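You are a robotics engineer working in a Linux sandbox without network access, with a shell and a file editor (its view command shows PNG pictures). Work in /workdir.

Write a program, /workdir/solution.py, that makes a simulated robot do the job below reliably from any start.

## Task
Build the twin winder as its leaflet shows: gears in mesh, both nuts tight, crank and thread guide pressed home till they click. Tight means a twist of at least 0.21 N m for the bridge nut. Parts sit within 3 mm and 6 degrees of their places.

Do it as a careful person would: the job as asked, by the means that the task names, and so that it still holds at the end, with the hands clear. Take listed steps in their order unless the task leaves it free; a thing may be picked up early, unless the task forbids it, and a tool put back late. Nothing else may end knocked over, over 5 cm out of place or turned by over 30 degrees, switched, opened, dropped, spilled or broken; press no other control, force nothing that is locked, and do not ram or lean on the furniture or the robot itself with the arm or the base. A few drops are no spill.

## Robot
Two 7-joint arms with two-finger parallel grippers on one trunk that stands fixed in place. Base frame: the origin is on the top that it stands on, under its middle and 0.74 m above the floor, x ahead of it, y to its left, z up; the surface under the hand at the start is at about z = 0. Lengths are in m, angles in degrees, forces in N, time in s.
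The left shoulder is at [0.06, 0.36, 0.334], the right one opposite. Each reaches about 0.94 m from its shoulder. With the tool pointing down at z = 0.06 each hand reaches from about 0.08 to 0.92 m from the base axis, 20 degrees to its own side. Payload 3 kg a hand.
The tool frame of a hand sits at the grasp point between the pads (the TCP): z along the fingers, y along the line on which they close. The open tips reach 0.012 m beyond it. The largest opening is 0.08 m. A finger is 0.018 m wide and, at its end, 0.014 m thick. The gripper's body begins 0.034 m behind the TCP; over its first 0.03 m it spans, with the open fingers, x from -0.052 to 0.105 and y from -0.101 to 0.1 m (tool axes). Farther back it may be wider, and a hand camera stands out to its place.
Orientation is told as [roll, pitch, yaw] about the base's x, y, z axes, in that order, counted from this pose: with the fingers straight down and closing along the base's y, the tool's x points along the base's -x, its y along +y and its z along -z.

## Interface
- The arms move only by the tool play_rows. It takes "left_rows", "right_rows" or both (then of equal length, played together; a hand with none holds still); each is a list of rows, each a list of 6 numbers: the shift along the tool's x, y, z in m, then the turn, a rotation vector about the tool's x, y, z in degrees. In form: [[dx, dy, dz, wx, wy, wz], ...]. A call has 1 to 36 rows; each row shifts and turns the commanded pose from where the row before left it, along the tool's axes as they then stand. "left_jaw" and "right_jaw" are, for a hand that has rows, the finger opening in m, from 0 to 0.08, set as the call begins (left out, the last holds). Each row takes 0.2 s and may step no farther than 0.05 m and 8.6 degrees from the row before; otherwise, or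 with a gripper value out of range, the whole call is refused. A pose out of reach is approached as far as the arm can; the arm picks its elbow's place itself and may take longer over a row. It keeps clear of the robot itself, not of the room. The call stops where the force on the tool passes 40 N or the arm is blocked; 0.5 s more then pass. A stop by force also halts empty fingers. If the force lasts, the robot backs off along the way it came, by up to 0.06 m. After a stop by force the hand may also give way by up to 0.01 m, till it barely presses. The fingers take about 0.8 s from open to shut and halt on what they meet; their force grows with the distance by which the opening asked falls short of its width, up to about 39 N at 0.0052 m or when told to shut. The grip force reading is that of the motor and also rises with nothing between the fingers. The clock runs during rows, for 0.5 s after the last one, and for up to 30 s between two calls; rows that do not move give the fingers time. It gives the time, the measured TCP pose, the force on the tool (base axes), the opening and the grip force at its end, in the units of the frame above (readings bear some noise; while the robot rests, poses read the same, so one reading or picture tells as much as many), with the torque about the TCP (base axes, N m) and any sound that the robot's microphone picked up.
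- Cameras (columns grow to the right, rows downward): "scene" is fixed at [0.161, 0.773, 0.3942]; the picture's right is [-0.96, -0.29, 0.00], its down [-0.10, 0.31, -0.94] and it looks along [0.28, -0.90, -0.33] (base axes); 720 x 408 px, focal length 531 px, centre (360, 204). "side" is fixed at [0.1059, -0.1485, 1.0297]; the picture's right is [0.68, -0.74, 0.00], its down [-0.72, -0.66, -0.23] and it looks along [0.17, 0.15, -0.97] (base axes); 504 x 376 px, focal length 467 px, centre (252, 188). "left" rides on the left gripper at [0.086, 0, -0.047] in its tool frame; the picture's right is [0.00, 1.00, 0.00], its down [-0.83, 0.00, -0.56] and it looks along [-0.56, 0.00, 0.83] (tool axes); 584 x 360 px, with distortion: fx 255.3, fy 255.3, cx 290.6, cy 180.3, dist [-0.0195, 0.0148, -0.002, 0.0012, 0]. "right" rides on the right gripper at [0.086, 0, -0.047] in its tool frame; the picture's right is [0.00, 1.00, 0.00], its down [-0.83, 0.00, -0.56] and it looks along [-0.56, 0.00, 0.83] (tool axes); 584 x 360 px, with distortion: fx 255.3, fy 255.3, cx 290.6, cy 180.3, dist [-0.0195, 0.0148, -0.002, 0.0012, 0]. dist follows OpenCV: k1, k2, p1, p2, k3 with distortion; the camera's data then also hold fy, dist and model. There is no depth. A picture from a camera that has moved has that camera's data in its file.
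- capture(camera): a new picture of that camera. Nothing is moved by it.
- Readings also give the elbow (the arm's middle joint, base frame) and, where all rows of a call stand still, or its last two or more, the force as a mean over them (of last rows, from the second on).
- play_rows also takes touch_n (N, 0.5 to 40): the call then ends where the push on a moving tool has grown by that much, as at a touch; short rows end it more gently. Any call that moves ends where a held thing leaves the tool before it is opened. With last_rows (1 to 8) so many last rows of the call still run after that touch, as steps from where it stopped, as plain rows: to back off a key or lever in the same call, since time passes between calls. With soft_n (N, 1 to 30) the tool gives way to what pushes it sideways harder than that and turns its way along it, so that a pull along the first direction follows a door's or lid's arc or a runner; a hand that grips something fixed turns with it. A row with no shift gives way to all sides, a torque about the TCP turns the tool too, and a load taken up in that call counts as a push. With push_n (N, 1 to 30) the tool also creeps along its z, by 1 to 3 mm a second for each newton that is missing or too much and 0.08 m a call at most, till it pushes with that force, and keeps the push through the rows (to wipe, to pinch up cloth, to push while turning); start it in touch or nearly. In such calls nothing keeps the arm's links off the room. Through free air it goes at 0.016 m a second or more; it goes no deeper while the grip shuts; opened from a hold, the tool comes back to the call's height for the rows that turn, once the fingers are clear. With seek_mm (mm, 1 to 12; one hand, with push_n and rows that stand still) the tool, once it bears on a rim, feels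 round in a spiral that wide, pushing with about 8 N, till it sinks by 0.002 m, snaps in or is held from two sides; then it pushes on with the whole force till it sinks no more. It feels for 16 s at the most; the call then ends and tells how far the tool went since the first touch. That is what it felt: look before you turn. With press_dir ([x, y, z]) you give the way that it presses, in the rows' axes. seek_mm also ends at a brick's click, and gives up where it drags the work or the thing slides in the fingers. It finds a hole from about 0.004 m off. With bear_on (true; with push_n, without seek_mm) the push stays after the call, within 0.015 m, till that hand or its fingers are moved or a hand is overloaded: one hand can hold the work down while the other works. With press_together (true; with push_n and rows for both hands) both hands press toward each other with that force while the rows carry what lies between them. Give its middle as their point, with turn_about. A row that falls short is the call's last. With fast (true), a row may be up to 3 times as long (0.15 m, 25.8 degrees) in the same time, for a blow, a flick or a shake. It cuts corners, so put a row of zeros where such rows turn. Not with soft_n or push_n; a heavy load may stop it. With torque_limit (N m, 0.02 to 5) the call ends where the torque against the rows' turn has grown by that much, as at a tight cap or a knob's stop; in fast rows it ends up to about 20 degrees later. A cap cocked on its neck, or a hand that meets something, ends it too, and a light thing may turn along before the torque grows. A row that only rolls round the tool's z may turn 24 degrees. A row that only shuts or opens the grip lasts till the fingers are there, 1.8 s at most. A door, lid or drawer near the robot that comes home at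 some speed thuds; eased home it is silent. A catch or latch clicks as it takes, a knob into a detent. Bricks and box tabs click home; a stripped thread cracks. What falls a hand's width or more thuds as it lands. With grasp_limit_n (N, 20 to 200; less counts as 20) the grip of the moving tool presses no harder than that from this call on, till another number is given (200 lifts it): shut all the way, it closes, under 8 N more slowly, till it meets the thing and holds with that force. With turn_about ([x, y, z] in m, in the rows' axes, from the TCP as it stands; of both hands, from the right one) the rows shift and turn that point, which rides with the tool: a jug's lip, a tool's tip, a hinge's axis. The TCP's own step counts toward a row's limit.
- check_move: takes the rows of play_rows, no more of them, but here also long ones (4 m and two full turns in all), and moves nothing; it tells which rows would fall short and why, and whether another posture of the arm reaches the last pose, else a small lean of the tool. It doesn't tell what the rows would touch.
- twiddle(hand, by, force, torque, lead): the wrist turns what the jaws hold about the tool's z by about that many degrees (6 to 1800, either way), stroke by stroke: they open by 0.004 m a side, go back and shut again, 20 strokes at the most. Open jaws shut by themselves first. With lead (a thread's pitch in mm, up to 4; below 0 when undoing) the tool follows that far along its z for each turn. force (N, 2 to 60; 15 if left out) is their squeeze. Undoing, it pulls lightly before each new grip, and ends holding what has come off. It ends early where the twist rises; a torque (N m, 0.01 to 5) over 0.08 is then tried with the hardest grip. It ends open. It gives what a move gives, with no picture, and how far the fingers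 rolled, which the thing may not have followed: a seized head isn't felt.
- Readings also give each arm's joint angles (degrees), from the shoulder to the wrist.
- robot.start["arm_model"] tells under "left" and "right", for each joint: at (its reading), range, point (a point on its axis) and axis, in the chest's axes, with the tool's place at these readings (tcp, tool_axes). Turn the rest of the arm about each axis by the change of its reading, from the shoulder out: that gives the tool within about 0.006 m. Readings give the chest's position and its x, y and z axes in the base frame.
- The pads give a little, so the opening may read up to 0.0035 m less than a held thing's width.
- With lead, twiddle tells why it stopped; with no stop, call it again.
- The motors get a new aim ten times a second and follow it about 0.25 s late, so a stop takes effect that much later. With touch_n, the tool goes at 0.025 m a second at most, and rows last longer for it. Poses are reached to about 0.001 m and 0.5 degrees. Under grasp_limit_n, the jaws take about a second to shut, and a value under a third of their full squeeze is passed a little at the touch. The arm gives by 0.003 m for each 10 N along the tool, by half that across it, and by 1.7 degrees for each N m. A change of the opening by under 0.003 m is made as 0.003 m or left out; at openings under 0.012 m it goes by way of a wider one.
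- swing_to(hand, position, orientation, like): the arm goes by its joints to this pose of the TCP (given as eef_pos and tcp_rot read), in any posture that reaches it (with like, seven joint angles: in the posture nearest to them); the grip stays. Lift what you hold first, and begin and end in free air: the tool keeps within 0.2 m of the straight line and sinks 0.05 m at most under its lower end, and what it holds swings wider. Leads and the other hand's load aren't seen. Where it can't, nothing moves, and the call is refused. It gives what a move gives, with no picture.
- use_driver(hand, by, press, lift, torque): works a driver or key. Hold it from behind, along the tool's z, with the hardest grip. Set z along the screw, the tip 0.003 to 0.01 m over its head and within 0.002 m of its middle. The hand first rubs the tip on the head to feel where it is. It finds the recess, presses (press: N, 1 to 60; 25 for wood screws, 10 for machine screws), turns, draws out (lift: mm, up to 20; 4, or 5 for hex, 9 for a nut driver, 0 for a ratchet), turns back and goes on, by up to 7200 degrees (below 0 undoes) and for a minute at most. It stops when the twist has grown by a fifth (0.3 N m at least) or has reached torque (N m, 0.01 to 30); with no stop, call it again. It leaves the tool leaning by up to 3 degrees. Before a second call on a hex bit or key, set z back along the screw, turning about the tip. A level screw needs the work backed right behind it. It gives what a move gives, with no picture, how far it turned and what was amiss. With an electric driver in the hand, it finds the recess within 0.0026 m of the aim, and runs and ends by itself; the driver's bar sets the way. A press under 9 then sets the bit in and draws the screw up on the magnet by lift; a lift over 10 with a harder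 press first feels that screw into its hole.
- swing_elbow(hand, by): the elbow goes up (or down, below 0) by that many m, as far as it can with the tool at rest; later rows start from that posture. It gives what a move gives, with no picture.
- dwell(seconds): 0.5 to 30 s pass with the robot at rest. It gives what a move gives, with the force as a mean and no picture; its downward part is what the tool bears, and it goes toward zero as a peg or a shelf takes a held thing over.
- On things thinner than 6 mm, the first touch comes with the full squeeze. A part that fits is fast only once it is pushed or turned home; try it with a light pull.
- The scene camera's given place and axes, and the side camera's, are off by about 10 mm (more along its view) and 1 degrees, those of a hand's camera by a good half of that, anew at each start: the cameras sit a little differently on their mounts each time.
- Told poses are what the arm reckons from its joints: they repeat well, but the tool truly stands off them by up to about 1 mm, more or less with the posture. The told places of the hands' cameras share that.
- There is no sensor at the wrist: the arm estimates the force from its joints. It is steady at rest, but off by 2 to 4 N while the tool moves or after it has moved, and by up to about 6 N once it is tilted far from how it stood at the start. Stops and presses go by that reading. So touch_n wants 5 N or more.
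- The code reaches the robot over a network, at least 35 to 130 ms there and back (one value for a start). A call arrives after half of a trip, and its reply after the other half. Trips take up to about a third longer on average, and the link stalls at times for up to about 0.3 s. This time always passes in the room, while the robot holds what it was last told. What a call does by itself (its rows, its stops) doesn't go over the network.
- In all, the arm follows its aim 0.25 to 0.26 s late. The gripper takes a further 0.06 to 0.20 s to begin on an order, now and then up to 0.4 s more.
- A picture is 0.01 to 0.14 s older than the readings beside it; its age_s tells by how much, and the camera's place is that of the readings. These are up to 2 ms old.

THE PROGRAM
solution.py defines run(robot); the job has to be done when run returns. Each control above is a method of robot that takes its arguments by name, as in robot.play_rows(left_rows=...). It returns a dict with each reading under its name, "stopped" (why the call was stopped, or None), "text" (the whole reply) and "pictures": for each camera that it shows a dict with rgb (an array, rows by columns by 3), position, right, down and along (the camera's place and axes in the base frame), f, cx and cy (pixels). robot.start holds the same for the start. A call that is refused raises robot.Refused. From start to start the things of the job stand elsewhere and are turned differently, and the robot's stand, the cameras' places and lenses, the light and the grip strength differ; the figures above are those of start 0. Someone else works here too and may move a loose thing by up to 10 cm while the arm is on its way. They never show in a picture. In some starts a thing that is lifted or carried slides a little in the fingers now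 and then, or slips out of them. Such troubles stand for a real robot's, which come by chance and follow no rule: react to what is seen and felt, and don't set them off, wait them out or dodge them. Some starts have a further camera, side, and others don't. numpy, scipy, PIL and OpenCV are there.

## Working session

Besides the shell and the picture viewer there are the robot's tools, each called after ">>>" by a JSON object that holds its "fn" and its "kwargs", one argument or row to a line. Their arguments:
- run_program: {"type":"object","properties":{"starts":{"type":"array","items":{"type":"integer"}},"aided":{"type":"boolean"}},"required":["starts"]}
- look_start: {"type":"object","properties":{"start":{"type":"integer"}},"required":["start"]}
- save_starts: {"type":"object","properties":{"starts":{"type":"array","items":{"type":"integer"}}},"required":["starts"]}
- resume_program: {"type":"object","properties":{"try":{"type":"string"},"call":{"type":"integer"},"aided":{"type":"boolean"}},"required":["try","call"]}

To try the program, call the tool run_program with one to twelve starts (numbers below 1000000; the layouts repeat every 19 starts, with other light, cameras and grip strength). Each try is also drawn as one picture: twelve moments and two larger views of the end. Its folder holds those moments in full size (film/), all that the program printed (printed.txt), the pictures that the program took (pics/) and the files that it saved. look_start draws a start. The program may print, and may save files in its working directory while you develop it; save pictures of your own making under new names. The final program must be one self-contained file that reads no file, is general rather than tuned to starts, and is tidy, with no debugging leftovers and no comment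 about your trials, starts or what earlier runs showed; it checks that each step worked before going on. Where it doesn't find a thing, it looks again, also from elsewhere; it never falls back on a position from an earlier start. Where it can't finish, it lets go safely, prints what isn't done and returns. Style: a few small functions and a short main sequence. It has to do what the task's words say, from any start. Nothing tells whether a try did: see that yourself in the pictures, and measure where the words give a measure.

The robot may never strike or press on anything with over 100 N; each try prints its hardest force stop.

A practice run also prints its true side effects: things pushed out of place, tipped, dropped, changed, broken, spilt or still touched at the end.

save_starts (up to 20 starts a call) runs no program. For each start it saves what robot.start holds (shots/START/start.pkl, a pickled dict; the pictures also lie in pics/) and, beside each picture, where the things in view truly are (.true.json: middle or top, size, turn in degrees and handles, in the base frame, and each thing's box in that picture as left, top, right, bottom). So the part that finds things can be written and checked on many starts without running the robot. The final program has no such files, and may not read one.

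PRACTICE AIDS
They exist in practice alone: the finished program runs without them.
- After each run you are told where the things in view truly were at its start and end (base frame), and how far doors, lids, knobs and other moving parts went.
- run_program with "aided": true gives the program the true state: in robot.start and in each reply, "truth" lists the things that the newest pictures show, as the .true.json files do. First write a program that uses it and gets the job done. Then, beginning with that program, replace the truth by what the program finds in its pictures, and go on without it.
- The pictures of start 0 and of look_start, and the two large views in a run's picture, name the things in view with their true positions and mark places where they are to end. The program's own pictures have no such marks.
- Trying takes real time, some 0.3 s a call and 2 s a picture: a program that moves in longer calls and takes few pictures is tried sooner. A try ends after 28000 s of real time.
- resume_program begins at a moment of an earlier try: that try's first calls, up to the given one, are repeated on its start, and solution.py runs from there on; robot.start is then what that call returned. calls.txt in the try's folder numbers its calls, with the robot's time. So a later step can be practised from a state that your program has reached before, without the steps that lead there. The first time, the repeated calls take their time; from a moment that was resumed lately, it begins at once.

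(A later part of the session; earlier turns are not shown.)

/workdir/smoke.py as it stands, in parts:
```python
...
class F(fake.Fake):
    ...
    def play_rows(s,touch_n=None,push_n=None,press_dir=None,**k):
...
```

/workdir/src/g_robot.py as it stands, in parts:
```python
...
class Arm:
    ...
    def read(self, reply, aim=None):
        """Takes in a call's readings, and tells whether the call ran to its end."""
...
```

>>> {"fn": "run_program", "kwargs": {
  "starts": [50,51,52,53,54,55,56,57,58,59,60,61]
}}

```text
start 50: the program ran to its end; ended at 1313 s after 525 calls; force stops 0; side effects: none; picture: runs/037_start50/film.png
truly, at the start (base frame, m): brass bush middle [0.229, 0.293, 0.018], turned 7.0 degrees; brass bush middle [0.296, 0.189, 0.018], turned -73.0 degrees; brass bush middle [0.424, 0.185, 0.018], turned -113.0 degrees; brass bush middle [0.477, 0.187, 0.018], turned -151.0 degrees; big gear middle [0.292, 0.279, 0.049], turned 16.0 degrees; spindle gear middle [0.387, 0.313, 0.042], turned -75.0 degrees; idler gear middle [0.195, 0.14, 0.034], turned -39.0 degrees; spindle gear middle [0.442, 0.308, 0.042], turned 118.0 degrees; bridge bar middle [0.465, -0.02, 0.023], turned -90.0 degrees; spacer tube middle [0.176, -0.246, 0.016], turned 178.0 degrees; red thread bobbin middle [0.295, -0.25, 0.016], turned -90.0 degrees; red thread reel middle [0.29, -0.423, 0.015], turned -176.0 degrees; spacer tube middle [0.345, -0.228, 0.025], turned 117.0 degrees; green thread bobbin middle [0.138, -0.138, 0.007], turned 0.0 degrees; green thread reel middle [0.289, -0.332, 0.033], turned -53.0 degrees; bridge nut middle [0.36, -0.185, 0.016], turned -90.0 degrees
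truly, at the end (base frame, m): brass bush middle [0.317, 0.033, 0.024], turned -81.0 degrees; brass bush middle [0.318, -0.039, 0.024], turned -104.0 degrees; brass bush middle [0.318, -0.009, 0.024], turned -158.0 degrees; brass bush middle [0.318, -0.069, 0.024], turned 133.0 degrees; big gear middle [0.318, 0.032, 0.059], turned -132.0 degrees; spindle gear middle [0.318, -0.069, 0.052], turned 0.0 degrees; idler gear middle [0.318, -0.039, 0.044], turned -60.0 degrees; spindle gear middle [0.318, -0.009, 0.052], turned -120.0 degrees; bridge bar middle [0.318, -0.019, 0.061], turned -90.0 degrees; spacer tube middle [0.317, 0.081, 0.041], turned -109.0 degrees; red thread bobbin middle [0.318, -0.009, 0.074], turned 55.0 degrees; red thread reel middle [0.377, -0.009, 0.049], turned 9.0 degrees; spacer tube middle [0.317, -0.12, 0.041], turned -138.0 degrees; green thread bobbin middle [0.318, -0.068, 0.074], turned -149.0 degrees; green thread reel middle [0.377, -0.07, 0.049], turned 173.0 degrees; bridge nut middle [0.318, 0.081, 0.072], turned -110.0 degrees
Setback: the spacer is not where it was.
The winder is built.

start 51: the program ran to its end; ended at 1515 s after 627 calls; force stops 0; side effects: none; picture: runs/037_start51/film.png
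truly, at the start (base frame, m): brass bush middle [0.028, 0.155, 0.009], turned 95.0 degrees; brass bush middle [0.375, 0.243, 0.018], turned -89.0 degrees; brass bush middle [0.42, 0.218, 0.018], turned -80.0 degrees; brass bush middle [0.375, 0.129, 0.018], turned 162.0 degrees; big gear middle [0.197, 0.214, 0.049], turned -127.0 degrees; spindle gear middle [0.135, 0.132, 0.033], turned 75.0 degrees; idler gear middle [0.103, 0.181, 0.025], turned -3.0 degrees; spindle gear middle [0.485, 0.276, 0.01], turned -91.0 degrees; bridge bar middle [0.415, 0.03, 0.023], turned -90.0 degrees; spacer tube middle [0.15, -0.009, 0.025], turned 114.0 degrees; red thread bobbin middle [0.245, -0.2, 0.016], turned -90.0 degrees; red thread reel middle [0.205, -0.373, 0.015], turned 8.0 degrees; spacer tube middle [0.244, -0.151, 0.025], turned -52.0 degrees; green thread bobbin middle [0.186, -0.061, 0.016], turned 180.0 degrees; green thread reel middle [0.28, -0.299, 0.033], turned 24.0 degrees; bridge nut middle [0.31, -0.135, 0.016], turned -90.0 degrees
truly, at the end (base frame, m): brass bush middle [0.268, 0.04, 0.024], turned -59.0 degrees; brass bush middle [0.267, 0.01, 0.024], turned -155.0 degrees; brass bush middle [0.267, 0.083, 0.024], turned 95.0 degrees; big gear middle [0.268, 0.081, 0.059], turned 133.0 degrees; spindle gear middle [0.268, -0.019, 0.052], turned 122.0 degrees; idler gear middle [0.267, 0.01, 0.044], turned 99.0 degrees; spindle gear middle [0.268, 0.041, 0.052], turned 0.0 degrees; bridge bar middle [0.268, 0.029, 0.061], turned -90.0 degrees; spacer tube middle [0.268, 0.13, 0.041], turned -19.0 degrees; red thread bobbin middle [0.268, 0.041, 0.074], turned -31.0 degrees; red thread reel middle [0.328, 0.041, 0.049], turned -12.0 degrees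; spacer tube middle [0.267, -0.07, 0.041], turned -37.0 degrees; green thread bobbin middle [0.268, -0.019, 0.074], turned 29.0 degrees; green thread reel middle [0.327, -0.02, 0.049], turned -50.0 degrees; bridge nut middle [0.267, -0.07, 0.072], turned -43.0 degrees; bridge nut middle [0.267, 0.13, 0.072], turned -108.0 degrees
Setback: the bush is not where it was.
Setback: the bush is not where it was.
Setback: the bush is not where it was.
The winder is built.

start 52: the program ran to its end; ended at 1369 s after 582 calls; force stops 0; side effects: none; picture: runs/037_start52/film.png
truly, at the start (base frame, m): brass bush middle [0.234, 0.04, 0.018], turned 3.0 degrees; brass bush middle [0.426, 0.12, 0.018], turned 157.0 degrees; brass bush middle [0.424, -0.012, 0.018], turned -104.0 degrees; brass bush middle [0.39, 0.145, 0.018], turned -90.0 degrees; big gear middle [0.236, 0.305, 0.049], turned 91.0 degrees; spindle gear middle [0.178, 0.105, 0.033], turned 52.0 degrees; idler gear middle [0.143, 0.179, 0.015], turned -162.0 degrees; spindle gear middle [0.477, 0.214, 0.042], turned 139.0 degrees; bridge bar middle [0.465, -0.02, 0.023], turned -90.0 degrees; spacer tube middle [0.192, -0.213, 0.025], turned 140.0 degrees; red thread bobbin middle [0.295, -0.25, 0.016], turned -90.0 degrees; red thread reel middle [0.278, -0.371, 0.033], turned -127.0 degrees; spacer tube middle [0.295, -0.185, 0.025], turned -90.0 degrees; green thread bobbin middle [0.245, -0.074, 0.016], turned 136.0 degrees; green thread reel middle [0.32, -0.315, 0.033], turned -90.0 degrees; bridge nut middle [0.36, -0.185, 0.016], turned -90.0 degrees
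truly, at the end (base frame, m): brass bush middle [0.317, 0.032, 0.024], turned -27.0 degrees; brass bush middle [0.317, -0.01, 0.024], turned 130.0 degrees; brass bush middle [0.318, -0.04, 0.024], turned -62.0 degrees; brass bush middle [0.317, -0.07, 0.024], turned -137.0 degrees; big gear middle [0.317, 0.031, 0.059], turned 169.0 degrees; spindle gear middle [0.318, -0.07, 0.052], turned 89.0 degrees; idler gear middle [0.318, -0.04, 0.044], turned -140.0 degrees; spindle gear middle [0.317, -0.01, 0.052], turned 88.0 degrees; bridge bar middle [0.318, -0.02, 0.061], turned -90.0 degrees; spacer tube middle [0.317, 0.081, 0.041], turned -129.0 degrees; red thread bobbin middle [0.317, -0.01, 0.074], turned 42.0 degrees; red thread reel middle [0.378, -0.01, 0.049], turned 8.0 degrees; spacer tube middle [0.317, -0.119, 0.041], turned -75.0 degrees; green thread bobbin middle [0.317, -0.07, 0.074], turned 108.0 degrees; green thread reel middle [0.377, -0.07, 0.049], turned 105.0 degrees; bridge nut middle [0.317, -0.119, 0.072], turned -106.0 degrees
Setback: the guide does not go in.
The winder is built.

start 53: the program ran to its end; ended at 1459 s after 563 calls; force stops 0; side effects: none; picture: runs/037_start53/film.png
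truly, at the start (base frame, m): brass bush middle [0.239, 0.062, 0.018], turned 30.0 degrees; brass bush middle [0.451, 0.147, 0.018], turned 179.0 degrees; brass bush middle [0.28, 0.191, 0.018], turned -79.0 degrees; brass bush middle [0.491, 0.14, 0.018], turned 125.0 degrees; big gear middle [0.263, 0.286, 0.046], turned -80.0 degrees; spindle gear middle [0.246, 0.011, 0.042], turned -132.0 degrees; idler gear middle [0.178, 0.109, 0.025], turned 164.0 degrees; spindle gear middle [0.479, 0.231, 0.042], turned -70.0 degrees; bridge bar middle [0.465, -0.02, 0.023], turned -90.0 degrees; spacer tube middle [0.204, -0.145, 0.025], turned 103.0 degrees; red thread bobbin middle [0.295, -0.25, 0.016], turned -90.0 degrees; red thread reel middle [0.251, -0.4, 0.024], turned 102.0 degrees; spacer tube middle [0.295, -0.185, 0.025], turned -90.0 degrees; green thread bobbin middle [0.149, -0.2, 0.007], turned 155.0 degrees; green thread reel middle [0.283, -0.427, 0.015], turned 3.0 degrees; bridge nut middle [0.348, -0.219, 0.016], turned -85.0 degrees
truly, at the end (base frame, m): brass bush middle [0.317, 0.032, 0.024], turned 26.0 degrees; brass bush middle [0.318, -0.009, 0.024], turned -93.0 degrees; brass bush middle [0.317, -0.069, 0.024], turned -32.0 degrees; brass bush middle [0.318, -0.039, 0.024], turned -85.0 degrees; big gear middle [0.317, 0.032, 0.059], turned 60.0 degrees; spindle gear middle [0.317, -0.069, 0.052], turned -149.0 degrees; idler gear middle [0.317, -0.039, 0.044], turned -142.0 degrees; spindle gear middle [0.317, -0.009, 0.052], turned 29.0 degrees; bridge bar middle [0.318, -0.019, 0.061], turned -90.0 degrees; spacer tube middle [0.317, 0.081, 0.041], turned 12.0 degrees; red thread bobbin middle [0.317, -0.009, 0.074], turned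 -119.0 degrees; red thread reel middle [0.377, -0.009, 0.049], turned 27.0 degrees; spacer tube middle [0.317, -0.12, 0.041], turned -76.0 degrees; green thread bobbin middle [0.317, -0.069, 0.074], turned -130.0 degrees; green thread reel middle [0.377, -0.07, 0.049], turned -7.0 degrees; bridge nut middle [0.317, -0.12, 0.072], turned -85.0 degrees
Setback: the guide is not home.
Setback: the guide is not where it was.
The winder is built.

start 54: the program ran to its end; ended at 1582 s after 626 calls; force stops 5, the hardest at 42 N; side effects: none; picture: runs/037_start54/film.png
truly, at the start (base frame, m): brass bush middle [0.205, 0.062, 0.018], turned 127.0 degrees; brass bush middle [0.328, 0.096, 0.018], turned -95.0 degrees; brass bush middle [0.438, 0.104, 0.018], turned 124.0 degrees; brass bush middle [0.37, 0.094, 0.018], turned 167.0 degrees; big gear middle [0.144, 0.233, 0.049], turned 134.0 degrees; spindle gear middle [0.198, -0.066, 0.042], turned 54.0 degrees; idler gear middle [0.107, 0.023, 0.025], turned -171.0 degrees; spindle gear middle [0.423, 0.182, 0.042], turned -116.0 degrees; bridge bar middle [0.415, -0.07, 0.023], turned -90.0 degrees; spacer tube middle [0.142, -0.246, 0.025], turned 20.0 degrees; red thread bobbin middle [0.245, -0.3, 0.016], turned -90.0 degrees; red thread reel middle [0.282, -0.427, 0.033], turned 58.0 degrees; spacer tube middle [0.286, -0.227, 0.025], turned 138.0 degrees; green thread bobbin middle [0.192, -0.194, 0.016], turned -118.0 degrees; green thread reel middle [0.222, -0.462, 0.015], turned 2.0 degrees; bridge nut middle [0.334, -0.234, 0.016], turned -143.0 degrees
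truly, at the end (base frame, m): brass bush middle [0.269, -0.09, 0.024], turned 133.0 degrees; brass bush middle [0.268, -0.12, 0.024], turned -126.0 degrees; brass bush middle [0.268, -0.019, 0.024], turned 75.0 degrees; brass bush middle [0.269, -0.061, 0.024], turned 104.0 degrees; big gear middle [0.269, -0.019, 0.059], turned -121.0 degrees; spindle gear middle [0.268, -0.12, 0.052], turned 59.0 degrees; idler gear middle [0.268, -0.09, 0.044], turned -160.0 degrees; spindle gear middle [0.269, -0.061, 0.052], turned -89.0 degrees; bridge bar middle [0.269, -0.07, 0.061], turned -90.0 degrees; spacer tube middle [0.268, 0.03, 0.041], turned -10.0 degrees; red thread bobbin middle [0.246, -0.3, 0.016], turned -90.0 degrees; red thread reel middle [0.283, -0.427, 0.033], turned 58.0 degrees; spacer tube middle [0.268, -0.17, 0.041], turned 154.0 degrees; green thread bobbin middle [0.193, -0.194, 0.016], turned -118.0 degrees; green thread reel middle [0.222, -0.462, 0.015], turned 2.0 degrees; bridge nut middle [0.268, 0.03, 0.072], turned -10.0 degrees
Setback: the guide is not home.
Setback: the guide is not home.
Setback: the guide is not home.
Setback: the guide is not home.
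Setback: the guide is not home.
Setback: the guide is not home.
Setback: the guide is not home.
Setback: the guide is not home.
Setback: the guide is not home.
Setback: the guide is not home.
Setback: the guide is not home.
Setback: the guide is not home.
Stopped: the guide could not be fitted. Not done: guide, red reel, green reel, red bobbin, green bobbin, crank

start 55: the program ran to its end; ended at 1795 s after 748 calls; force stops 1, the hardest at 45 N; side effects: none; picture: runs/037_start55/film.png
truly, at the start (base frame, m): brass bush middle [0.256, 0.32, 0.018], turned 167.0 degrees; brass bush middle [0.305, 0.224, 0.018], turned -94.0 degrees; brass bush middle [0.396, 0.211, 0.018], turned -108.0 degrees; brass bush middle [0.36, -0.132, 0.018], turned 179.0 degrees; big gear middle [0.315, 0.343, 0.049], turned -87.0 degrees; spindle gear middle [0.103, 0.18, 0.033], turned 52.0 degrees; idler gear middle [0.167, 0.048, 0.034], turned 2.0 degrees; spindle gear middle [0.455, 0.284, 0.033], turned -5.0 degrees; bridge bar middle [0.415, 0.03, 0.023], turned -90.0 degrees; spacer tube middle [0.131, -0.135, 0.016], turned 165.0 degrees; red thread bobbin middle [0.245, -0.2, 0.016], turned -90.0 degrees; red thread reel middle [0.2, -0.265, 0.033], turned -90.0 degrees; spacer tube middle [0.33, -0.186, 0.025], turned 173.0 degrees; green thread bobbin middle [0.088, -0.224, 0.007], turned -42.0 degrees; green thread reel middle [0.204, -0.372, 0.015], turned 7.0 degrees; bridge nut middle [0.241, -0.144, 0.016], turned -98.0 degrees
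truly, at the end (base frame, m): brass bush middle [0.268, 0.041, 0.024], turned 136.0 degrees; brass bush middle [0.268, 0.083, 0.024], turned -1.0 degrees; brass bush middle [0.267, -0.019, 0.024], turned -87.0 degrees; brass bush middle [0.267, 0.01, 0.024], turned -137.0 degrees; big gear middle [0.268, 0.083, 0.059], turned 36.0 degrees; spindle gear middle [0.267, -0.019, 0.052], turned -149.0 degrees; idler gear middle [0.267, 0.01, 0.044], turned -42.0 degrees; spindle gear middle [0.267, 0.041, 0.052], turned -62.0 degrees; bridge bar middle [0.268, 0.031, 0.061], turned -90.0 degrees; spacer tube middle [0.268, -0.069, 0.041], turned -164.0 degrees; red thread bobbin middle [0.267, 0.041, 0.074], turned -13.0 degrees; red thread reel middle [0.327, 0.041, 0.049], turned -165.0 degrees; spacer tube middle [0.267, 0.131, 0.041], turned -158.0 degrees; green thread bobbin middle [0.267, -0.019, 0.074], turned -161.0 degrees; green thread reel middle [0.327, -0.019, 0.049], turned -70.0 degrees; bridge nut middle [0.267, 0.13, 0.072], turned -102.0 degrees
Setback: the bush is not where it was.
Setback: the spindle gear has slipped.
Setback: the bar has slipped.
Setback: no hand gets round the bar.
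Setback: the guide does not go in.
Setback: there is no room for the fingers at the green reel.
Setback: the green reel has slipped.
The winder is built.

start 56: the program ran to its end; ended at 1427 s after 568 calls; force stops 0; side effects: none; picture: runs/037_start56/film.png
truly, at the start (base frame, m): brass bush middle [0.385, 0.216, 0.018], turned 93.0 degrees; brass bush middle [0.29, 0.045, 0.018], turned -90.0 degrees; brass bush middle [0.484, 0.069, 0.018], turned -115.0 degrees; brass bush middle [0.306, 0.088, 0.018], turned 178.0 degrees; big gear middle [0.176, 0.116, 0.04], turned 65.0 degrees; spindle gear middle [0.294, 0.16, 0.042], turned 179.0 degrees; idler gear middle [0.144, -0.096, 0.025], turned 69.0 degrees; spindle gear middle [0.48, 0.174, 0.042], turned 86.0 degrees; bridge bar middle [0.465, -0.12, 0.023], turned -90.0 degrees; spacer tube middle [0.229, -0.244, 0.025], turned -156.0 degrees; red thread bobbin middle [0.295, -0.35, 0.016], turned -90.0 degrees; red thread reel middle [0.305, -0.527, 0.015], turned 10.0 degrees; spacer tube middle [0.308, -0.27, 0.025], turned 49.0 degrees; green thread bobbin middle [0.24, -0.129, 0.016], turned -144.0 degrees; green thread reel middle [0.32, -0.415, 0.033], turned -90.0 degrees; bridge nut middle [0.36, -0.285, 0.016], turned -90.0 degrees
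truly, at the end (base frame, m): brass bush middle [0.318, -0.14, 0.024], turned 123.0 degrees; brass bush middle [0.317, -0.11, 0.024], turned -32.0 degrees; brass bush middle [0.317, -0.17, 0.024], turned -116.0 degrees; brass bush middle [0.317, -0.068, 0.024], turned -137.0 degrees; big gear middle [0.317, -0.068, 0.059], turned 112.0 degrees; spindle gear middle [0.317, -0.17, 0.052], turned 147.0 degrees; idler gear middle [0.318, -0.14, 0.044], turned 80.0 degrees; spindle gear middle [0.318, -0.11, 0.052], turned 115.0 degrees; bridge bar middle [0.318, -0.12, 0.061], turned -90.0 degrees; spacer tube middle [0.317, -0.22, 0.041], turned -51.0 degrees; red thread bobbin middle [0.317, -0.11, 0.074], turned -122.0 degrees; red thread reel middle [0.378, -0.11, 0.049], turned 85.0 degrees; spacer tube middle [0.318, -0.02, 0.041], turned 64.0 degrees; green thread bobbin middle [0.317, -0.17, 0.074], turned -175.0 degrees; green thread reel middle [0.378, -0.169, 0.049], turned 135.0 degrees; bridge nut middle [0.318, -0.22, 0.072], turned -18.0 degrees
Setback: the nut is not where it was.
Setback: the red reel has slipped.
The winder is built.

start 57: the program ran to its end; ended at 1381 s after 556 calls; force stops 0; side effects: none; picture: runs/037_start57/film.png
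truly, at the start (base frame, m): brass bush middle [0.237, 0.097, 0.018], turned -170.0 degrees; brass bush middle [0.356, 0.144, 0.018], turned -28.0 degrees; brass bush middle [0.49, 0.182, 0.018], turned -140.0 degrees; brass bush middle [0.431, 0.164, 0.018], turned 70.0 degrees; big gear middle [0.151, 0.09, 0.04], turned 75.0 degrees; spindle gear middle [0.15, 0.214, 0.01], turned 135.0 degrees; idler gear middle [0.306, 0.302, 0.034], turned 12.0 degrees; spindle gear middle [0.505, 0.267, 0.033], turned -168.0 degrees; bridge bar middle [0.465, -0.02, 0.023], turned -90.0 degrees; spacer tube middle [0.239, -0.09, 0.025], turned 31.0 degrees; red thread bobbin middle [0.295, -0.25, 0.016], turned -90.0 degrees; red thread reel middle [0.248, -0.396, 0.024], turned 43.0 degrees; spacer tube middle [0.295, -0.185, 0.025], turned -90.0 degrees; green thread bobbin middle [0.184, -0.314, 0.012], turned 102.0 degrees; green thread reel middle [0.312, -0.412, 0.015], turned -177.0 degrees; bridge nut middle [0.344, -0.208, 0.016], turned 41.0 degrees
truly, at the end (base frame, m): brass bush middle [0.317, -0.069, 0.024], turned -155.0 degrees; brass bush middle [0.317, -0.039, 0.024], turned -43.0 degrees; brass bush middle [0.318, 0.033, 0.024], turned -115.0 degrees; brass bush middle [0.318, -0.009, 0.024], turned 77.0 degrees; big gear middle [0.317, 0.032, 0.059], turned 49.0 degrees; spindle gear middle [0.318, -0.009, 0.052], turned -151.0 degrees; idler gear middle [0.318, -0.04, 0.044], turned -79.0 degrees; spindle gear middle [0.317, -0.07, 0.052], turned -30.0 degrees; bridge bar middle [0.318, -0.02, 0.061], turned -90.0 degrees; spacer tube middle [0.318, 0.081, 0.041], turned -179.0 degrees; red thread bobbin middle [0.318, -0.01, 0.074], turned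 59.0 degrees; red thread reel middle [0.377, -0.009, 0.049], turned -31.0 degrees; spacer tube middle [0.318, -0.119, 0.041], turned -136.0 degrees; green thread bobbin middle [0.317, -0.07, 0.074], turned 89.0 degrees; green thread reel middle [0.377, -0.07, 0.049], turned 0.0 degrees; bridge nut middle [0.317, 0.081, 0.072], turned 67.0 degrees
The winder is built.

start 58: the program ran to its end; ended at 1563 s after 639 calls; force stops 1, the hardest at 40 N; side effects: none; picture: runs/037_start58/film.png
truly, at the start (base frame, m): brass bush middle [0.127, 0.193, 0.009], turned -65.0 degrees; brass bush middle [0.406, 0.132, 0.018], turned -83.0 degrees; brass bush middle [0.422, 0.083, 0.018], turned 74.0 degrees; brass bush middle [0.315, 0.127, 0.018], turned 14.0 degrees; big gear middle [0.212, 0.27, 0.049], turned -84.0 degrees; spindle gear middle [0.325, 0.213, 0.042], turned -25.0 degrees; idler gear middle [0.115, 0.084, 0.025], turned 174.0 degrees; spindle gear middle [0.432, 0.229, 0.042], turned 130.0 degrees; bridge bar middle [0.415, -0.07, 0.023], turned -90.0 degrees; spacer tube middle [0.097, -0.128, 0.016], turned 117.0 degrees; red thread bobbin middle [0.245, -0.3, 0.016], turned -90.0 degrees; red thread reel middle [0.212, -0.413, 0.033], turned 4.0 degrees; spacer tube middle [0.295, -0.283, 0.025], turned 44.0 degrees; green thread bobbin middle [0.18, -0.086, 0.016], turned -113.0 degrees; green thread reel middle [0.27, -0.365, 0.033], turned -90.0 degrees; bridge nut middle [0.31, -0.235, 0.016], turned -90.0 degrees
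truly, at the end (base frame, m): brass bush middle [0.268, -0.09, 0.024], turned 54.0 degrees; brass bush middle [0.267, -0.018, 0.024], turned -158.0 degrees; brass bush middle [0.267, -0.06, 0.024], turned 117.0 degrees; brass bush middle [0.268, -0.12, 0.024], turned 0.0 degrees; big gear middle [0.267, -0.019, 0.059], turned -4.0 degrees; spindle gear middle [0.267, -0.06, 0.052], turned 9.0 degrees; idler gear middle [0.268, -0.09, 0.044], turned -143.0 degrees; spindle gear middle [0.268, -0.12, 0.052], turned -149.0 degrees; bridge bar middle [0.267, -0.07, 0.061], turned -90.0 degrees; spacer tube middle [0.267, 0.03, 0.041], turned -88.0 degrees; red thread bobbin middle [0.267, -0.06, 0.074], turned -105.0 degrees; red thread reel middle [0.327, -0.059, 0.049], turned -70.0 degrees; spacer tube middle [0.268, -0.17, 0.041], turned -135.0 degrees; green thread bobbin middle [0.268, -0.12, 0.074], turned -129.0 degrees; green thread reel middle [0.328, -0.12, 0.049], turned 31.0 degrees; bridge nut middle [0.267, 0.03, 0.072], turned -47.0 degrees
Setback: the spacer has slipped.
Setback: the spacer is not where it was.
The winder is built.

start 59: the program ran to its end; ended at 1328 s after 531 calls; force stops 0; side effects: none; picture: runs/037_start59/film.png
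truly, at the start (base frame, m): brass bush middle [0.244, 0.044, 0.018], turned 140.0 degrees; brass bush middle [0.484, 0.204, 0.018], turned 130.0 degrees; brass bush middle [0.297, 0.148, 0.018], turned 36.0 degrees; brass bush middle [0.425, -0.142, 0.018], turned -48.0 degrees; big gear middle [0.163, 0.228, 0.04], turned 89.0 degrees; spindle gear middle [0.383, 0.318, 0.042], turned 52.0 degrees; idler gear middle [0.14, 0.128, 0.025], turned -56.0 degrees; spindle gear middle [0.452, 0.286, 0.042], turned 78.0 degrees; bridge bar middle [0.465, -0.02, 0.023], turned -90.0 degrees; spacer tube middle [0.212, -0.037, 0.025], turned -25.0 degrees; red thread bobbin middle [0.295, -0.25, 0.016], turned -90.0 degrees; red thread reel middle [0.25, -0.315, 0.033], turned -90.0 degrees; spacer tube middle [0.261, -0.185, 0.025], turned -113.0 degrees; green thread bobbin middle [0.183, -0.281, 0.012], turned -177.0 degrees; green thread reel middle [0.32, -0.371, 0.033], turned 111.0 degrees; bridge nut middle [0.356, -0.213, 0.016], turned -166.0 degrees
truly, at the end (base frame, m): brass bush middle [0.317, 0.032, 0.024], turned 159.0 degrees; brass bush middle [0.318, -0.039, 0.024], turned 71.0 degrees; brass bush middle [0.317, -0.01, 0.024], turned 50.0 degrees; brass bush middle [0.318, -0.07, 0.024], turned -3.0 degrees; big gear middle [0.316, 0.03, 0.059], turned 171.0 degrees; spindle gear middle [0.317, -0.07, 0.052], turned 138.0 degrees; idler gear middle [0.318, -0.04, 0.044], turned 9.0 degrees; spindle gear middle [0.316, -0.01, 0.052], turned 113.0 degrees; bridge bar middle [0.317, -0.021, 0.061], turned -90.0 degrees; spacer tube middle [0.317, -0.12, 0.041], turned -10.0 degrees; red thread bobbin middle [0.317, -0.01, 0.074], turned 47.0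 degrees; red thread reel middle [0.378, -0.01, 0.049], turned 44.0 degrees; spacer tube middle [0.317, 0.08, 0.041], turned 22.0 degrees; green thread bobbin middle [0.317, -0.069, 0.074], turned 120.0 degrees; green thread reel middle [0.377, -0.07, 0.049], turned -23.0 degrees; bridge nut middle [0.317, -0.12, 0.072], turned 173.0 degrees
Setback: the green reel has slipped.
The winder is built.

start 60: the program ran to its end; ended at 1421 s after 593 calls; force stops 1, the hardest at 76 N; side effects: none; picture: runs/037_start60/film.png
truly, at the start (base frame, m): brass bush middle [0.362, 0.304, 0.018], turned 77.0 degrees; brass bush middle [0.363, 0.125, 0.018], turned 36.0 degrees; brass bush middle [0.452, 0.146, 0.018], turned -68.0 degrees; brass bush middle [0.494, 0.184, 0.018], turned 3.0 degrees; big gear middle [0.199, 0.083, 0.049], turned -76.0 degrees; spindle gear middle [0.184, 0.178, 0.033], turned 154.0 degrees; idler gear middle [0.17, 0.279, 0.025], turned 139.0 degrees; spindle gear middle [0.497, 0.244, 0.042], turned 51.0 degrees; bridge bar middle [0.465, -0.02, 0.023], turned -90.0 degrees; spacer tube middle [0.202, -0.109, 0.025], turned 109.0 degrees; red thread bobbin middle [0.295, -0.25, 0.016], turned -90.0 degrees; red thread reel middle [0.268, -0.32, 0.033], turned -114.0 degrees; spacer tube middle [0.281, -0.165, 0.025], turned 145.0 degrees; green thread bobbin middle [0.068, -0.214, 0.007], turned 29.0 degrees; green thread reel middle [0.273, -0.417, 0.015], turned 5.0 degrees; bridge nut middle [0.36, -0.234, 0.016], turned -13.0 degrees
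truly, at the end (base frame, m): brass bush middle [0.318, -0.039, 0.024], turned -68.0 degrees; brass bush middle [0.317, -0.069, 0.024], turned 50.0 degrees; brass bush middle [0.318, 0.033, 0.024], turned -50.0 degrees; brass bush middle [0.318, -0.009, 0.024], turned 94.0 degrees; big gear middle [0.318, 0.031, 0.059], turned -76.0 degrees; spindle gear middle [0.317, -0.07, 0.052], turned 179.0 degrees; idler gear middle [0.318, -0.039, 0.044], turned -164.0 degrees; spindle gear middle [0.318, -0.009, 0.052], turned -83.0 degrees; bridge bar middle [0.317, -0.02, 0.061], turned -90.0 degrees; spacer tube middle [0.317, -0.119, 0.041], turned 153.0 degrees; red thread bobbin middle [0.318, -0.01, 0.074], turned 44.0 degrees; red thread reel middle [0.377, -0.01, 0.049], turned 21.0 degrees; spacer tube middle [0.317, 0.081, 0.041], turned -110.0 degrees; green thread bobbin middle [0.317, -0.07, 0.074], turned -108.0 degrees; green thread reel middle [0.377, -0.07, 0.049], turned -56.0 degrees; bridge nut middle [0.317, -0.119, 0.072], turned 29.0 degrees
Setback: the green reel is not where it was.
Setback: the green reel has slipped.
The winder is built.

start 61: the program ran to its end; ended at 1539 s after 613 calls; force stops 0; side effects: none; picture: runs/037_start61/film.png
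truly, at the start (base frame, m): brass bush middle [0.233, 0.077, 0.018], turned 98.0 degrees; brass bush middle [0.491, 0.118, 0.018], turned -135.0 degrees; brass bush middle [0.32, 0.162, 0.018], turned 77.0 degrees; brass bush middle [0.426, 0.158, 0.018], turned -78.0 degrees; big gear middle [0.162, 0.228, 0.037], turned 22.0 degrees; spindle gear middle [0.383, 0.266, 0.042], turned 22.0 degrees; idler gear middle [0.179, 0.095, 0.025], turned 18.0 degrees; spindle gear middle [0.498, 0.27, 0.042], turned -118.0 degrees; bridge bar middle [0.465, -0.02, 0.023], turned -90.0 degrees; spacer tube middle [0.109, -0.059, 0.016], turned -127.0 degrees; red thread bobbin middle [0.295, -0.25, 0.016], turned -90.0 degrees; red thread reel middle [0.295, -0.327, 0.033], turned 12.0 degrees; spacer tube middle [0.289, -0.169, 0.025], turned -61.0 degrees; green thread bobbin middle [0.183, -0.316, 0.012], turned 78.0 degrees; green thread reel middle [0.298, -0.405, 0.024], turned -108.0 degrees; bridge nut middle [0.369, -0.221, 0.016], turned 159.0 degrees
truly, at the end (base frame, m): brass bush middle [0.318, 0.033, 0.024], turned 84.0 degrees; brass bush middle [0.317, -0.039, 0.024], turned -45.0 degrees; brass bush middle [0.318, -0.069, 0.024], turned 178.0 degrees; brass bush middle [0.318, -0.009, 0.024], turned -12.0 degrees; big gear middle [0.317, 0.032, 0.059], turned 121.0 degrees; spindle gear middle [0.317, -0.069, 0.052], turned -31.0 degrees; idler gear middle [0.317, -0.039, 0.044], turned -40.0 degrees; spindle gear middle [0.318, -0.009, 0.052], turned -30.0 degrees; bridge bar middle [0.318, -0.019, 0.061], turned -90.0 degrees; spacer tube middle [0.317, 0.08, 0.041], turned 172.0 degrees; red thread bobbin middle [0.318, -0.009, 0.074], turned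 -14.0 degrees; red thread reel middle [0.377, -0.01, 0.049], turned 131.0 degrees; spacer tube middle [0.317, -0.12, 0.041], turned 29.0 degrees; green thread bobbin middle [0.317, -0.069, 0.074], turned 104.0 degrees; green thread reel middle [0.377, -0.069, 0.049], turned 117.0 degrees; bridge nut middle [0.317, 0.081, 0.072], turned 35.0 degrees
Setback: the idler gear is not where it was.
Setback: there is no room for the fingers at the green bobbin.
Setback: the crank has slipped.
The winder is built.
```

```bash
cd /workdir && cp solution.py sol_037.py && rm -rf src_037 && cp -r src src_037; ls runs/037_start54 | head; ls runs/037_start54/pics | grep png | tail -75 | head -30 | tr '\n' ' '; grep -n -v -E "s (play_rows|swing_to|capture|twiddle)$" runs/037_start54/calls.txt | tail -40 | cut -c1-200; echo; grep -n -v -E "s (play_rows|swing_to|capture|twiddle)$" runs/037_start60/calls.txt | head -5 | cut -c1-200
```

```text
calls.txt
film
film.png
pics
printed.txt
solution.py
391_left.png 397_left.png 431_right.png 433_right.png 437_right.png 441_right.png 442_left.png 444_left.png 454_left.png 469_left.png 471_left.png 473_left.png 475_left.png 477_left.png 479_left.png 489_left.png 491_left.png 493_left.png 495_left.png 497_left.png 499_left.png 508_left.png 510_left.png 512_left.png 514_left.png 516_left.png 519_left.png 528_left.png 530_left.png 532_left.png 
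```

View /workdir/runs/037_start54/film.png

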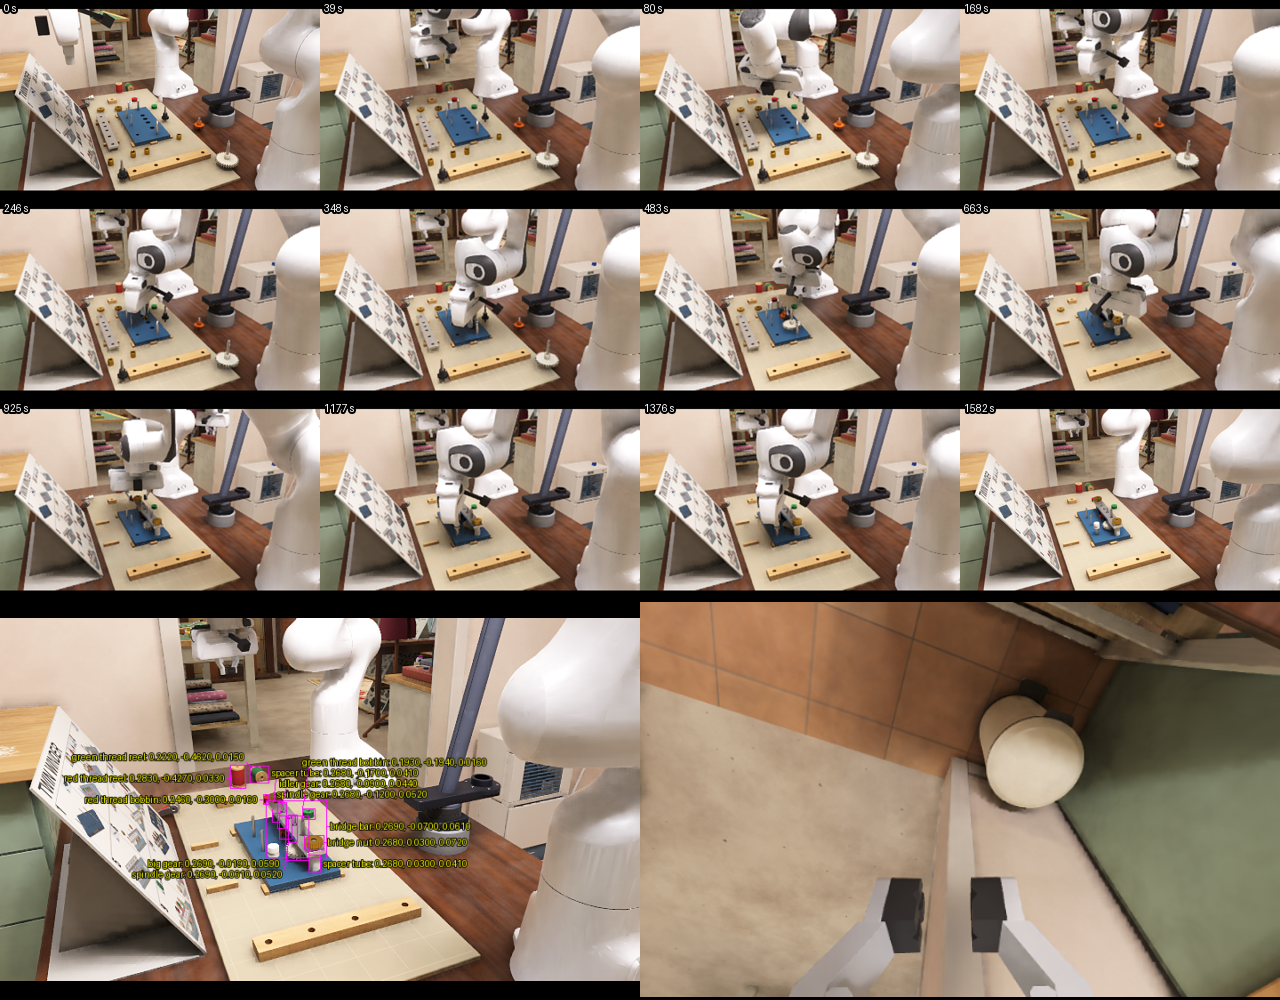

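```bash
cd /workdir && awk '$1>=440 && $1<=490' runs/037_start54/calls.txt | tr '\n' ';' | sed 's/ s / /g; s/play_rows/P/g; s/swing_to/S/g; s/capture/C/g'; echo; cat runs/037_start54/pics/454_left.json | head -c 700; echo; for s in 36 39 40 41 43 44 45 46 47 49; do echo -n "$s: "; awk '/plan guide/{f=1} /CHECKPOINT.*guide/{f=0} f' runs/034_start$s/log.txt | grep -E "^  (height|pressed)" | tail -4 | tr '\n' ' '; echo -n " | crank "; awk '/plan crank/{f=1} f' runs/034_start$s/log.txt | grep -E "^  (height|pressed)" | tail -3 | tr '\n' ' '; echo; done; awk '/plan guide/{f=1} f' runs/036_start35/log.txt | tail -22 | cut -c1-220
```

```text
440 1188.4 C;441 1190.7 S;442 1190.8 C;443 1197.8 S;444 1197.9 C;445 1199.4 S;446 1199.6 C;447 1205.4 S;448 1207.7 P;449 1211.9 P;450 1212.9 P;451 1216.9 P;452 1217.8 P;453 1219.4 P;454 1223.3 S;455 1223.5 C;456 1225.8 S;457 1226.0 C;458 1228.2 S;459 1228.4 C;460 1230.7 S;461 1230.8 C;462 1237.8 S;463 1238.0 C;464 1239.5 S;465 1239.6 C;466 1245.5 S;467 1247.7 P;468 1251.8 P;469 1252.7 P;470 1256.8 P;471 1257.6 P;472 1259.3 P;473 1263.2 S;474 1263.3 C;475 1265.7 S;476 1265.8 C;477 1268.1 S;478 1268.3 C;479 1270.6 S;480 1270.7 C;481 1277.7 S;482 1277.8 C;483 1279.3 S;484 1279.5 C;485 1285.2 S;486 1287.5 P;487 1291.7 P;488 1292.6 P;489 1296.4 P;490 1297.3 P;
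{"position": [0.2533, 0.0449, 0.1281], "right": [0.4949, 0.869, -0.0009], "down": [0.7171, -0.4079, 0.5651], "along": [0.4907, -0.2803, -0.825], "f": 255.3, "cx": 290.6, "cy": 180.3, "fy": 255.3, "dist": [-0.0195, 0.0148, -0.002, 0.0012, 0], "model": "radial", "age_s": 0.072}
36:   height 1.2   pressed -0.1 snap  | crank   height 0.8   pressed 0.4 snap 
39:   height 2.3   pressed 0.9 snap  | crank   height 0.5   pressed 0.8 snap 
40:   height 8.8   height 0.3   pressed 0.8 snap  | crank   height 10.2   height 1.6   pressed 1.4 snap 
41:   height 8.2   height 8.1   height 0.7   pressed 0.4 snap  | crank   height 1.9   pressed 1.2 snap 
43:   height 7.8   height 0.4   pressed 0.2 snap  | crank   height 1.1   pressed 0.5 snap 
44:   height 2.0   pressed 0.8 snap  | crank   height 1.6   pressed 1.1 snap 
45:   height 0.9   pressed 0.5 snap  | crank   height 0.1   pressed 0.7 snap 
46:   height 1.2   pressed 0.7 snap  | crank   height 9.1   height 0.7   pressed 0.9 snap 
47:   height -1.3   pressed 0.5 snap  | crank   height 1.3   pressed 0.5 snap 
49:   height 1.6   pressed 1.4 snap  | crank   height 2.2   pressed 1.8 snap 
    posture differs [ 53.  -2.   0. 147.  -0.  34.   8.] [37.2, -2.0, 15.9, 147.5, 1.1, 34.4, 7.4]
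    #465 t1228.7 w1423 play_ l  [328.5   4.9  85.8] F [-0.8, 0.0, 1.9] gap 17.0 
    #466 capture left
  hand [ 0.42 -0.32  0.01  0.03 -0.04 -0.  ] 0.43
  plate [-0.58  0.51 -0.05]
  want [328.55   4.91  65.17]
    #467 t1230.1 w1426 play_ l  [328.4   4.4  79.3] F [-0.4, -0.5, 1.5] gap 17.0 
    #468 t1232.5 w1435 play_ l {'touch_n': 6} [328.6   4.9  68.3] F [0.1, 0.5, 2.4] gap 17.0 STOP 9: touch
  height 3.1
    #469 t1236.3 w1456 play_ l {'push_n': 8} [328.7   4.5  67.8] F [-0.2, 1.3, 9.1] gap 17.0 
  height 2.6
    #470 t1238.4 w1466 play_ l {'left_jaw': 0.025} [328.6   4.5  68.2] F [-0.5, 1.7, 1.7] gap 25.0 
    #471 t1240.3 w1468 play_ l  [327.8   5.1 172.9] F [0.2, 0.7, 1.0] gap 25.0 
    #472 t1241.6 w1469 swing l  [328.1   5.2 175.6] F [-0.4, 1.3, 1.0] gap 25.0 
    posture differs [ 53.  -2.   0. 147.  -0.  34.   8.] [36.0, -2.2, 17.1, 147.8, 1.2, 34.0, 7.2]
    #473 t1243.8 w1471 play_ l {'left_jaw': 0.0} [327.9   4.8  96.6] F [-0.8, 0.6, 1.9] gap 0.0 
    #474 t1248.8 w1485 play_ l {'touch_n': 31} [328.4   4.   81.7] F [-0.2, 0.1, 3.0] gap 0.0 heard: snap | STOP 22: touch
  pressed 1.8 snap
    #475 t1250.4 w1488 play_ l  [327.5   5.4 174.9] F [-0.5, -0.7, 1.3] gap 0.0 
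== CHECKPOINT 475 guide
    #476 t1252.8 w1490 swing l  [496.5 426.9 201.5] F [0.6, 0.3, 0.9] gap 0.0 
    #477 t1255.1 w1492 swing l  [208.9 771.  231.4] F [-0.7, 0.4, -0.8] gap 0.0 
```

```bash
cd /workdir && awk '$1>=372 && $1<=440' runs/037_start54/calls.txt | tr '\n' ';' | sed 's/ s / /g; s/play_rows/P/g; s/swing_to/S/g; s/capture/C/g'; echo; tail -2 runs/037_start54/calls.txt; ls runs/037_start54/pics | grep png | tail -3
```

```text
372 1052.8 S;373 1054.7 P;374 1058.7 P;375 1060.3 P;376 1064.0 S;377 1066.8 S;378 1069.8 S;379 1072.7 S;380 1072.8 C;381 1075.7 P;382 1075.8 C;383 1078.4 P;384 1080.0 P;385 1082.3 P;386 1082.5 C;387 1087.0 S;388 1089.2 S;389 1091.9 S;390 1092.0 C;391 1092.2 C;392 1093.7 P;393 1093.8 C;394 1096.7 P;395 1098.2 P;396 1099.2 P;397 1100.7 P;398 1103.6 S;399 1106.1 S;400 1108.1 S;401 1110.1 S;402 1112.8 P;403 1112.9 C;404 1114.2 P;405 1116.4 P;406 1120.3 P;407 1122.3 P;408 1124.4 P;409 1125.7 S;410 1127.9 P;411 1132.2 P;412 1133.1 P;413 1137.2 P;414 1138.1 P;415 1139.7 P;416 1143.6 S;417 1143.8 C;418 1146.1 S;419 1146.2 C;420 1148.5 S;421 1148.7 C;422 1151.0 S;423 1151.1 C;424 1158.1 S;425 1158.2 C;426 1159.7 S;427 1159.8 C;428 1165.7 S;429 1168.0 P;430 1172.2 P;431 1173.0 P;432 1176.9 P;433 1177.7 P;434 1179.3 P;435 1183.2 S;436 1183.5 C;437 1185.8 S;438 1186.0 C;439 1188.2 S;440 1188.4 C;
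625 1579.1 s swing_to
626 1581.5 s swing_to
671_left.png
673_left.png
675_left.png
```

```bash
cd /workdir && cat > solution.py <<'EOF'
import re
def show(r):
    print(r['left_eef_pos'],r['left_force'],r['left_tcp_rot'],' | '.join(l for l in r['text'].split('\n') if not re.match(r'(time|left_|right_|chest |(left|right) joints allow)',l))[:500])
def run(robot):
    show(robot.start)
    up=[[0,0,-0.006,0,0,0]]
    for f in (8,38,31):
        show(robot.play_rows(left_rows=up))
        show(robot.play_rows(left_rows=[[0,0,0.0013,0,0,0]]*14,touch_n=f))
EOF
```

```text
(no output)
```

>>> {"fn": "resume_program", "kwargs": {
  "try": "037_start54",
  "call": 411
}}

```text
start 54: the program ran to its end; ended at 1143 s after 6 calls; force stops 2, the hardest at 44 N; side effects: tw guide is still touched; picture: runs/038_start54/film.png
truly, at the start (base frame, m): brass bush middle [0.205, 0.062, 0.018], turned 127.0 degrees; brass bush middle [0.328, 0.096, 0.018], turned -95.0 degrees; brass bush middle [0.438, 0.104, 0.018], turned 124.0 degrees; brass bush middle [0.37, 0.094, 0.018], turned 167.0 degrees; big gear middle [0.144, 0.233, 0.049], turned 134.0 degrees; spindle gear middle [0.198, -0.066, 0.042], turned 54.0 degrees; idler gear middle [0.107, 0.023, 0.025], turned -171.0 degrees; spindle gear middle [0.423, 0.182, 0.042], turned -116.0 degrees; bridge bar middle [0.415, -0.07, 0.023], turned -90.0 degrees; spacer tube middle [0.142, -0.246, 0.025], turned 20.0 degrees; red thread bobbin middle [0.245, -0.3, 0.016], turned -90.0 degrees; red thread reel middle [0.282, -0.427, 0.033], turned 58.0 degrees; spacer tube middle [0.286, -0.227, 0.025], turned 138.0 degrees; green thread bobbin middle [0.192, -0.194, 0.016], turned -118.0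 degrees; green thread reel middle [0.222, -0.462, 0.015], turned 2.0 degrees; bridge nut middle [0.334, -0.234, 0.016], turned -143.0 degrees
truly, at the end (base frame, m): brass bush middle [0.268, -0.09, 0.024], turned 133.0 degrees; brass bush middle [0.268, -0.12, 0.024], turned -126.0 degrees; brass bush middle [0.268, -0.018, 0.024], turned 75.0 degrees; brass bush middle [0.269, -0.06, 0.024], turned 104.0 degrees; big gear middle [0.268, -0.018, 0.059], turned -121.0 degrees; spindle gear middle [0.268, -0.12, 0.052], turned 59.0 degrees; idler gear middle [0.268, -0.09, 0.044], turned -160.0 degrees; spindle gear middle [0.268, -0.06, 0.052], turned -89.0 degrees; bridge bar middle [0.269, -0.07, 0.061], turned -90.0 degrees; spacer tube middle [0.268, 0.03, 0.041], turned -10.0 degrees; red thread bobbin middle [0.245, -0.3, 0.016], turned -90.0 degrees; red thread reel middle [0.282, -0.427, 0.033], turned 58.0 degrees; spacer tube middle [0.268, -0.17, 0.041], turned 154.0 degrees; green thread bobbin middle [0.192, -0.194, 0.016], turned -118.0 degrees; green thread reel middle [0.222, -0.462, 0.015], turned 2.0 degrees; bridge nut middle [0.268, 0.03, 0.072], turned -10.0 degrees
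[0.3295, 0.004, 0.0822] [0.1, 1.3, -1.0] [0.1, 0.1, -29.7] heard: snap | stops so far: 1, the hardest at 40 N | stopped in row 18 (left hand): the force on the tool changed by as much as was asked; the commanded pose now lies on the row's line, as far along as the tool got
[0.3282, 0.0053, 0.0875] [1.1, 1.0, -1.1] [0.1, 0.0, -29.7] stops so far: 1, the hardest at 40 N
[0.3291, 0.0048, 0.0824] [0.1, 0.0, -0.4] [0.1, 0.0, -29.7] stops so far: 1, the hardest at 40 N | stopped in row 8 (left hand): the force on the tool changed by as much as was asked; the commanded pose now lies on the row's line, as far along as the tool got
[0.3291, 0.0052, 0.0883] [0.8, -0.4, -0.9] [0.1, 0.0, -29.7] stops so far: 1, the hardest at 40 N
[0.3294, 0.0049, 0.0824] [-8.0, 10.1, 32.5] [0.1, 0.0, -29.7] stops so far: 1, the hardest at 40 N
[0.3294, 0.0049, 0.0824] [-2.0, 4.5, 15.2] [0.1, -0.1, -29.7] stops so far: 1, the hardest at 40 N
[0.3296, 0.0047, 0.0824] [-1.7, 1.9, 7.7] [0.1, -0.1, -29.7] stops so far: 2, the hardest at 44 N | stopped in row 8 (left hand): the force on the tool passed its limit at 44 N (the readings are from after the stop); the commanded pose is now the measured one
```

```bash
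cd /workdir && cp sol_037.py solution.py && python3 - <<'EOF'
import glob,re,numpy as np,collections
D=collections.defaultdict(list)
for f in sorted(glob.glob('runs/034_start*/log.txt')+glob.glob('runs/026_start*/log.txt')):
    T=open(f).read()
    for seg,kind in re.findall(r'(.*?)== CHECKPOINT \d+ ([a-z ]+)\n',T,re.S):
        p=re.findall(r'pressed (\S+)',seg)
        if p: D[kind.split()[-1]].append(float(p[-1]))
        if len(p)>1: print(f,kind,p)
for k,v in D.items(): print(k,len(v),np.mean(v).round(2),np.std(v).round(2),min(v),max(v))
EOF
grep -h -E "hardest|passed its limit" runs/034_start*/log.txt | grep -v twidd | cut -c1-200 | head; python3 - <<'EOF'
import re
for s in (60,55,58):
    L=[l.split() for l in open(f'/workdir/runs/037_start{s}/calls.txt')]
    print(s,[ (l[0],round(float(l[1])-float(p[1]),1)) for p,l in zip(L,L[1:]) if l[3]=='twiddle'])
EOF
```

```text
runs/026_start28/log.txt guide ['-19.5', '-18.7', '0.2']
runs/026_start37/log.txt guide ['-18.0', '-19.1', '0.7']
bush 91 0.58 0.44 -0.7 1.6
spacer 44 0.6 0.38 -0.7 1.3
nut 42 0.43 0.38 -0.8 1.2
guide 20 0.55 0.45 -0.7 1.4
reel 40 0.42 0.4 -0.9 1.1
bobbin 40 0.04 0.34 -0.7 0.7
crank 20 0.9 0.51 -0.5 1.8
    #91 t189.4 w687 play_ r {'touch_n': 28} [317.9 -69.   45.5] F [1.8, 0.5, 1.3] gap 0.0 | STOP 18: the force on the tool passed its limit at 78 N (the readings are from after the stop)
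    #91 t179.2 w535 play_ r {'touch_n': 28} [317.9 -70.4  45.3] F [-0.8, -0.5, 0.6] gap 0.3 | STOP 17: the force on the tool passed its limit at 48 N (the readings are from after the stop)
60 [('305', 30.5), ('307', 30.2), ('309', 39.4), ('311', 39.1), ('313', 26.3), ('340', 30.8), ('342', 31.1), ('344', 39.9), ('346', 39.9), ('348', 27.3)]
55 [('426', 31.4), ('428', 41.2), ('430', 31.3), ('432', 39.5), ('434', 26.9), ('465', 31.5), ('467', 30.8), ('469', 39.5), ('471', 40.8), ('473', 28.1)]
58 [('420', 41.1), ('422', 30.7), ('424', 39.7), ('426', 31.5), ('428', 36.3), ('455', 31.0), ('457', 30.8), ('459', 40.0), ('461', 40.0), ('463', 26.5)]
```

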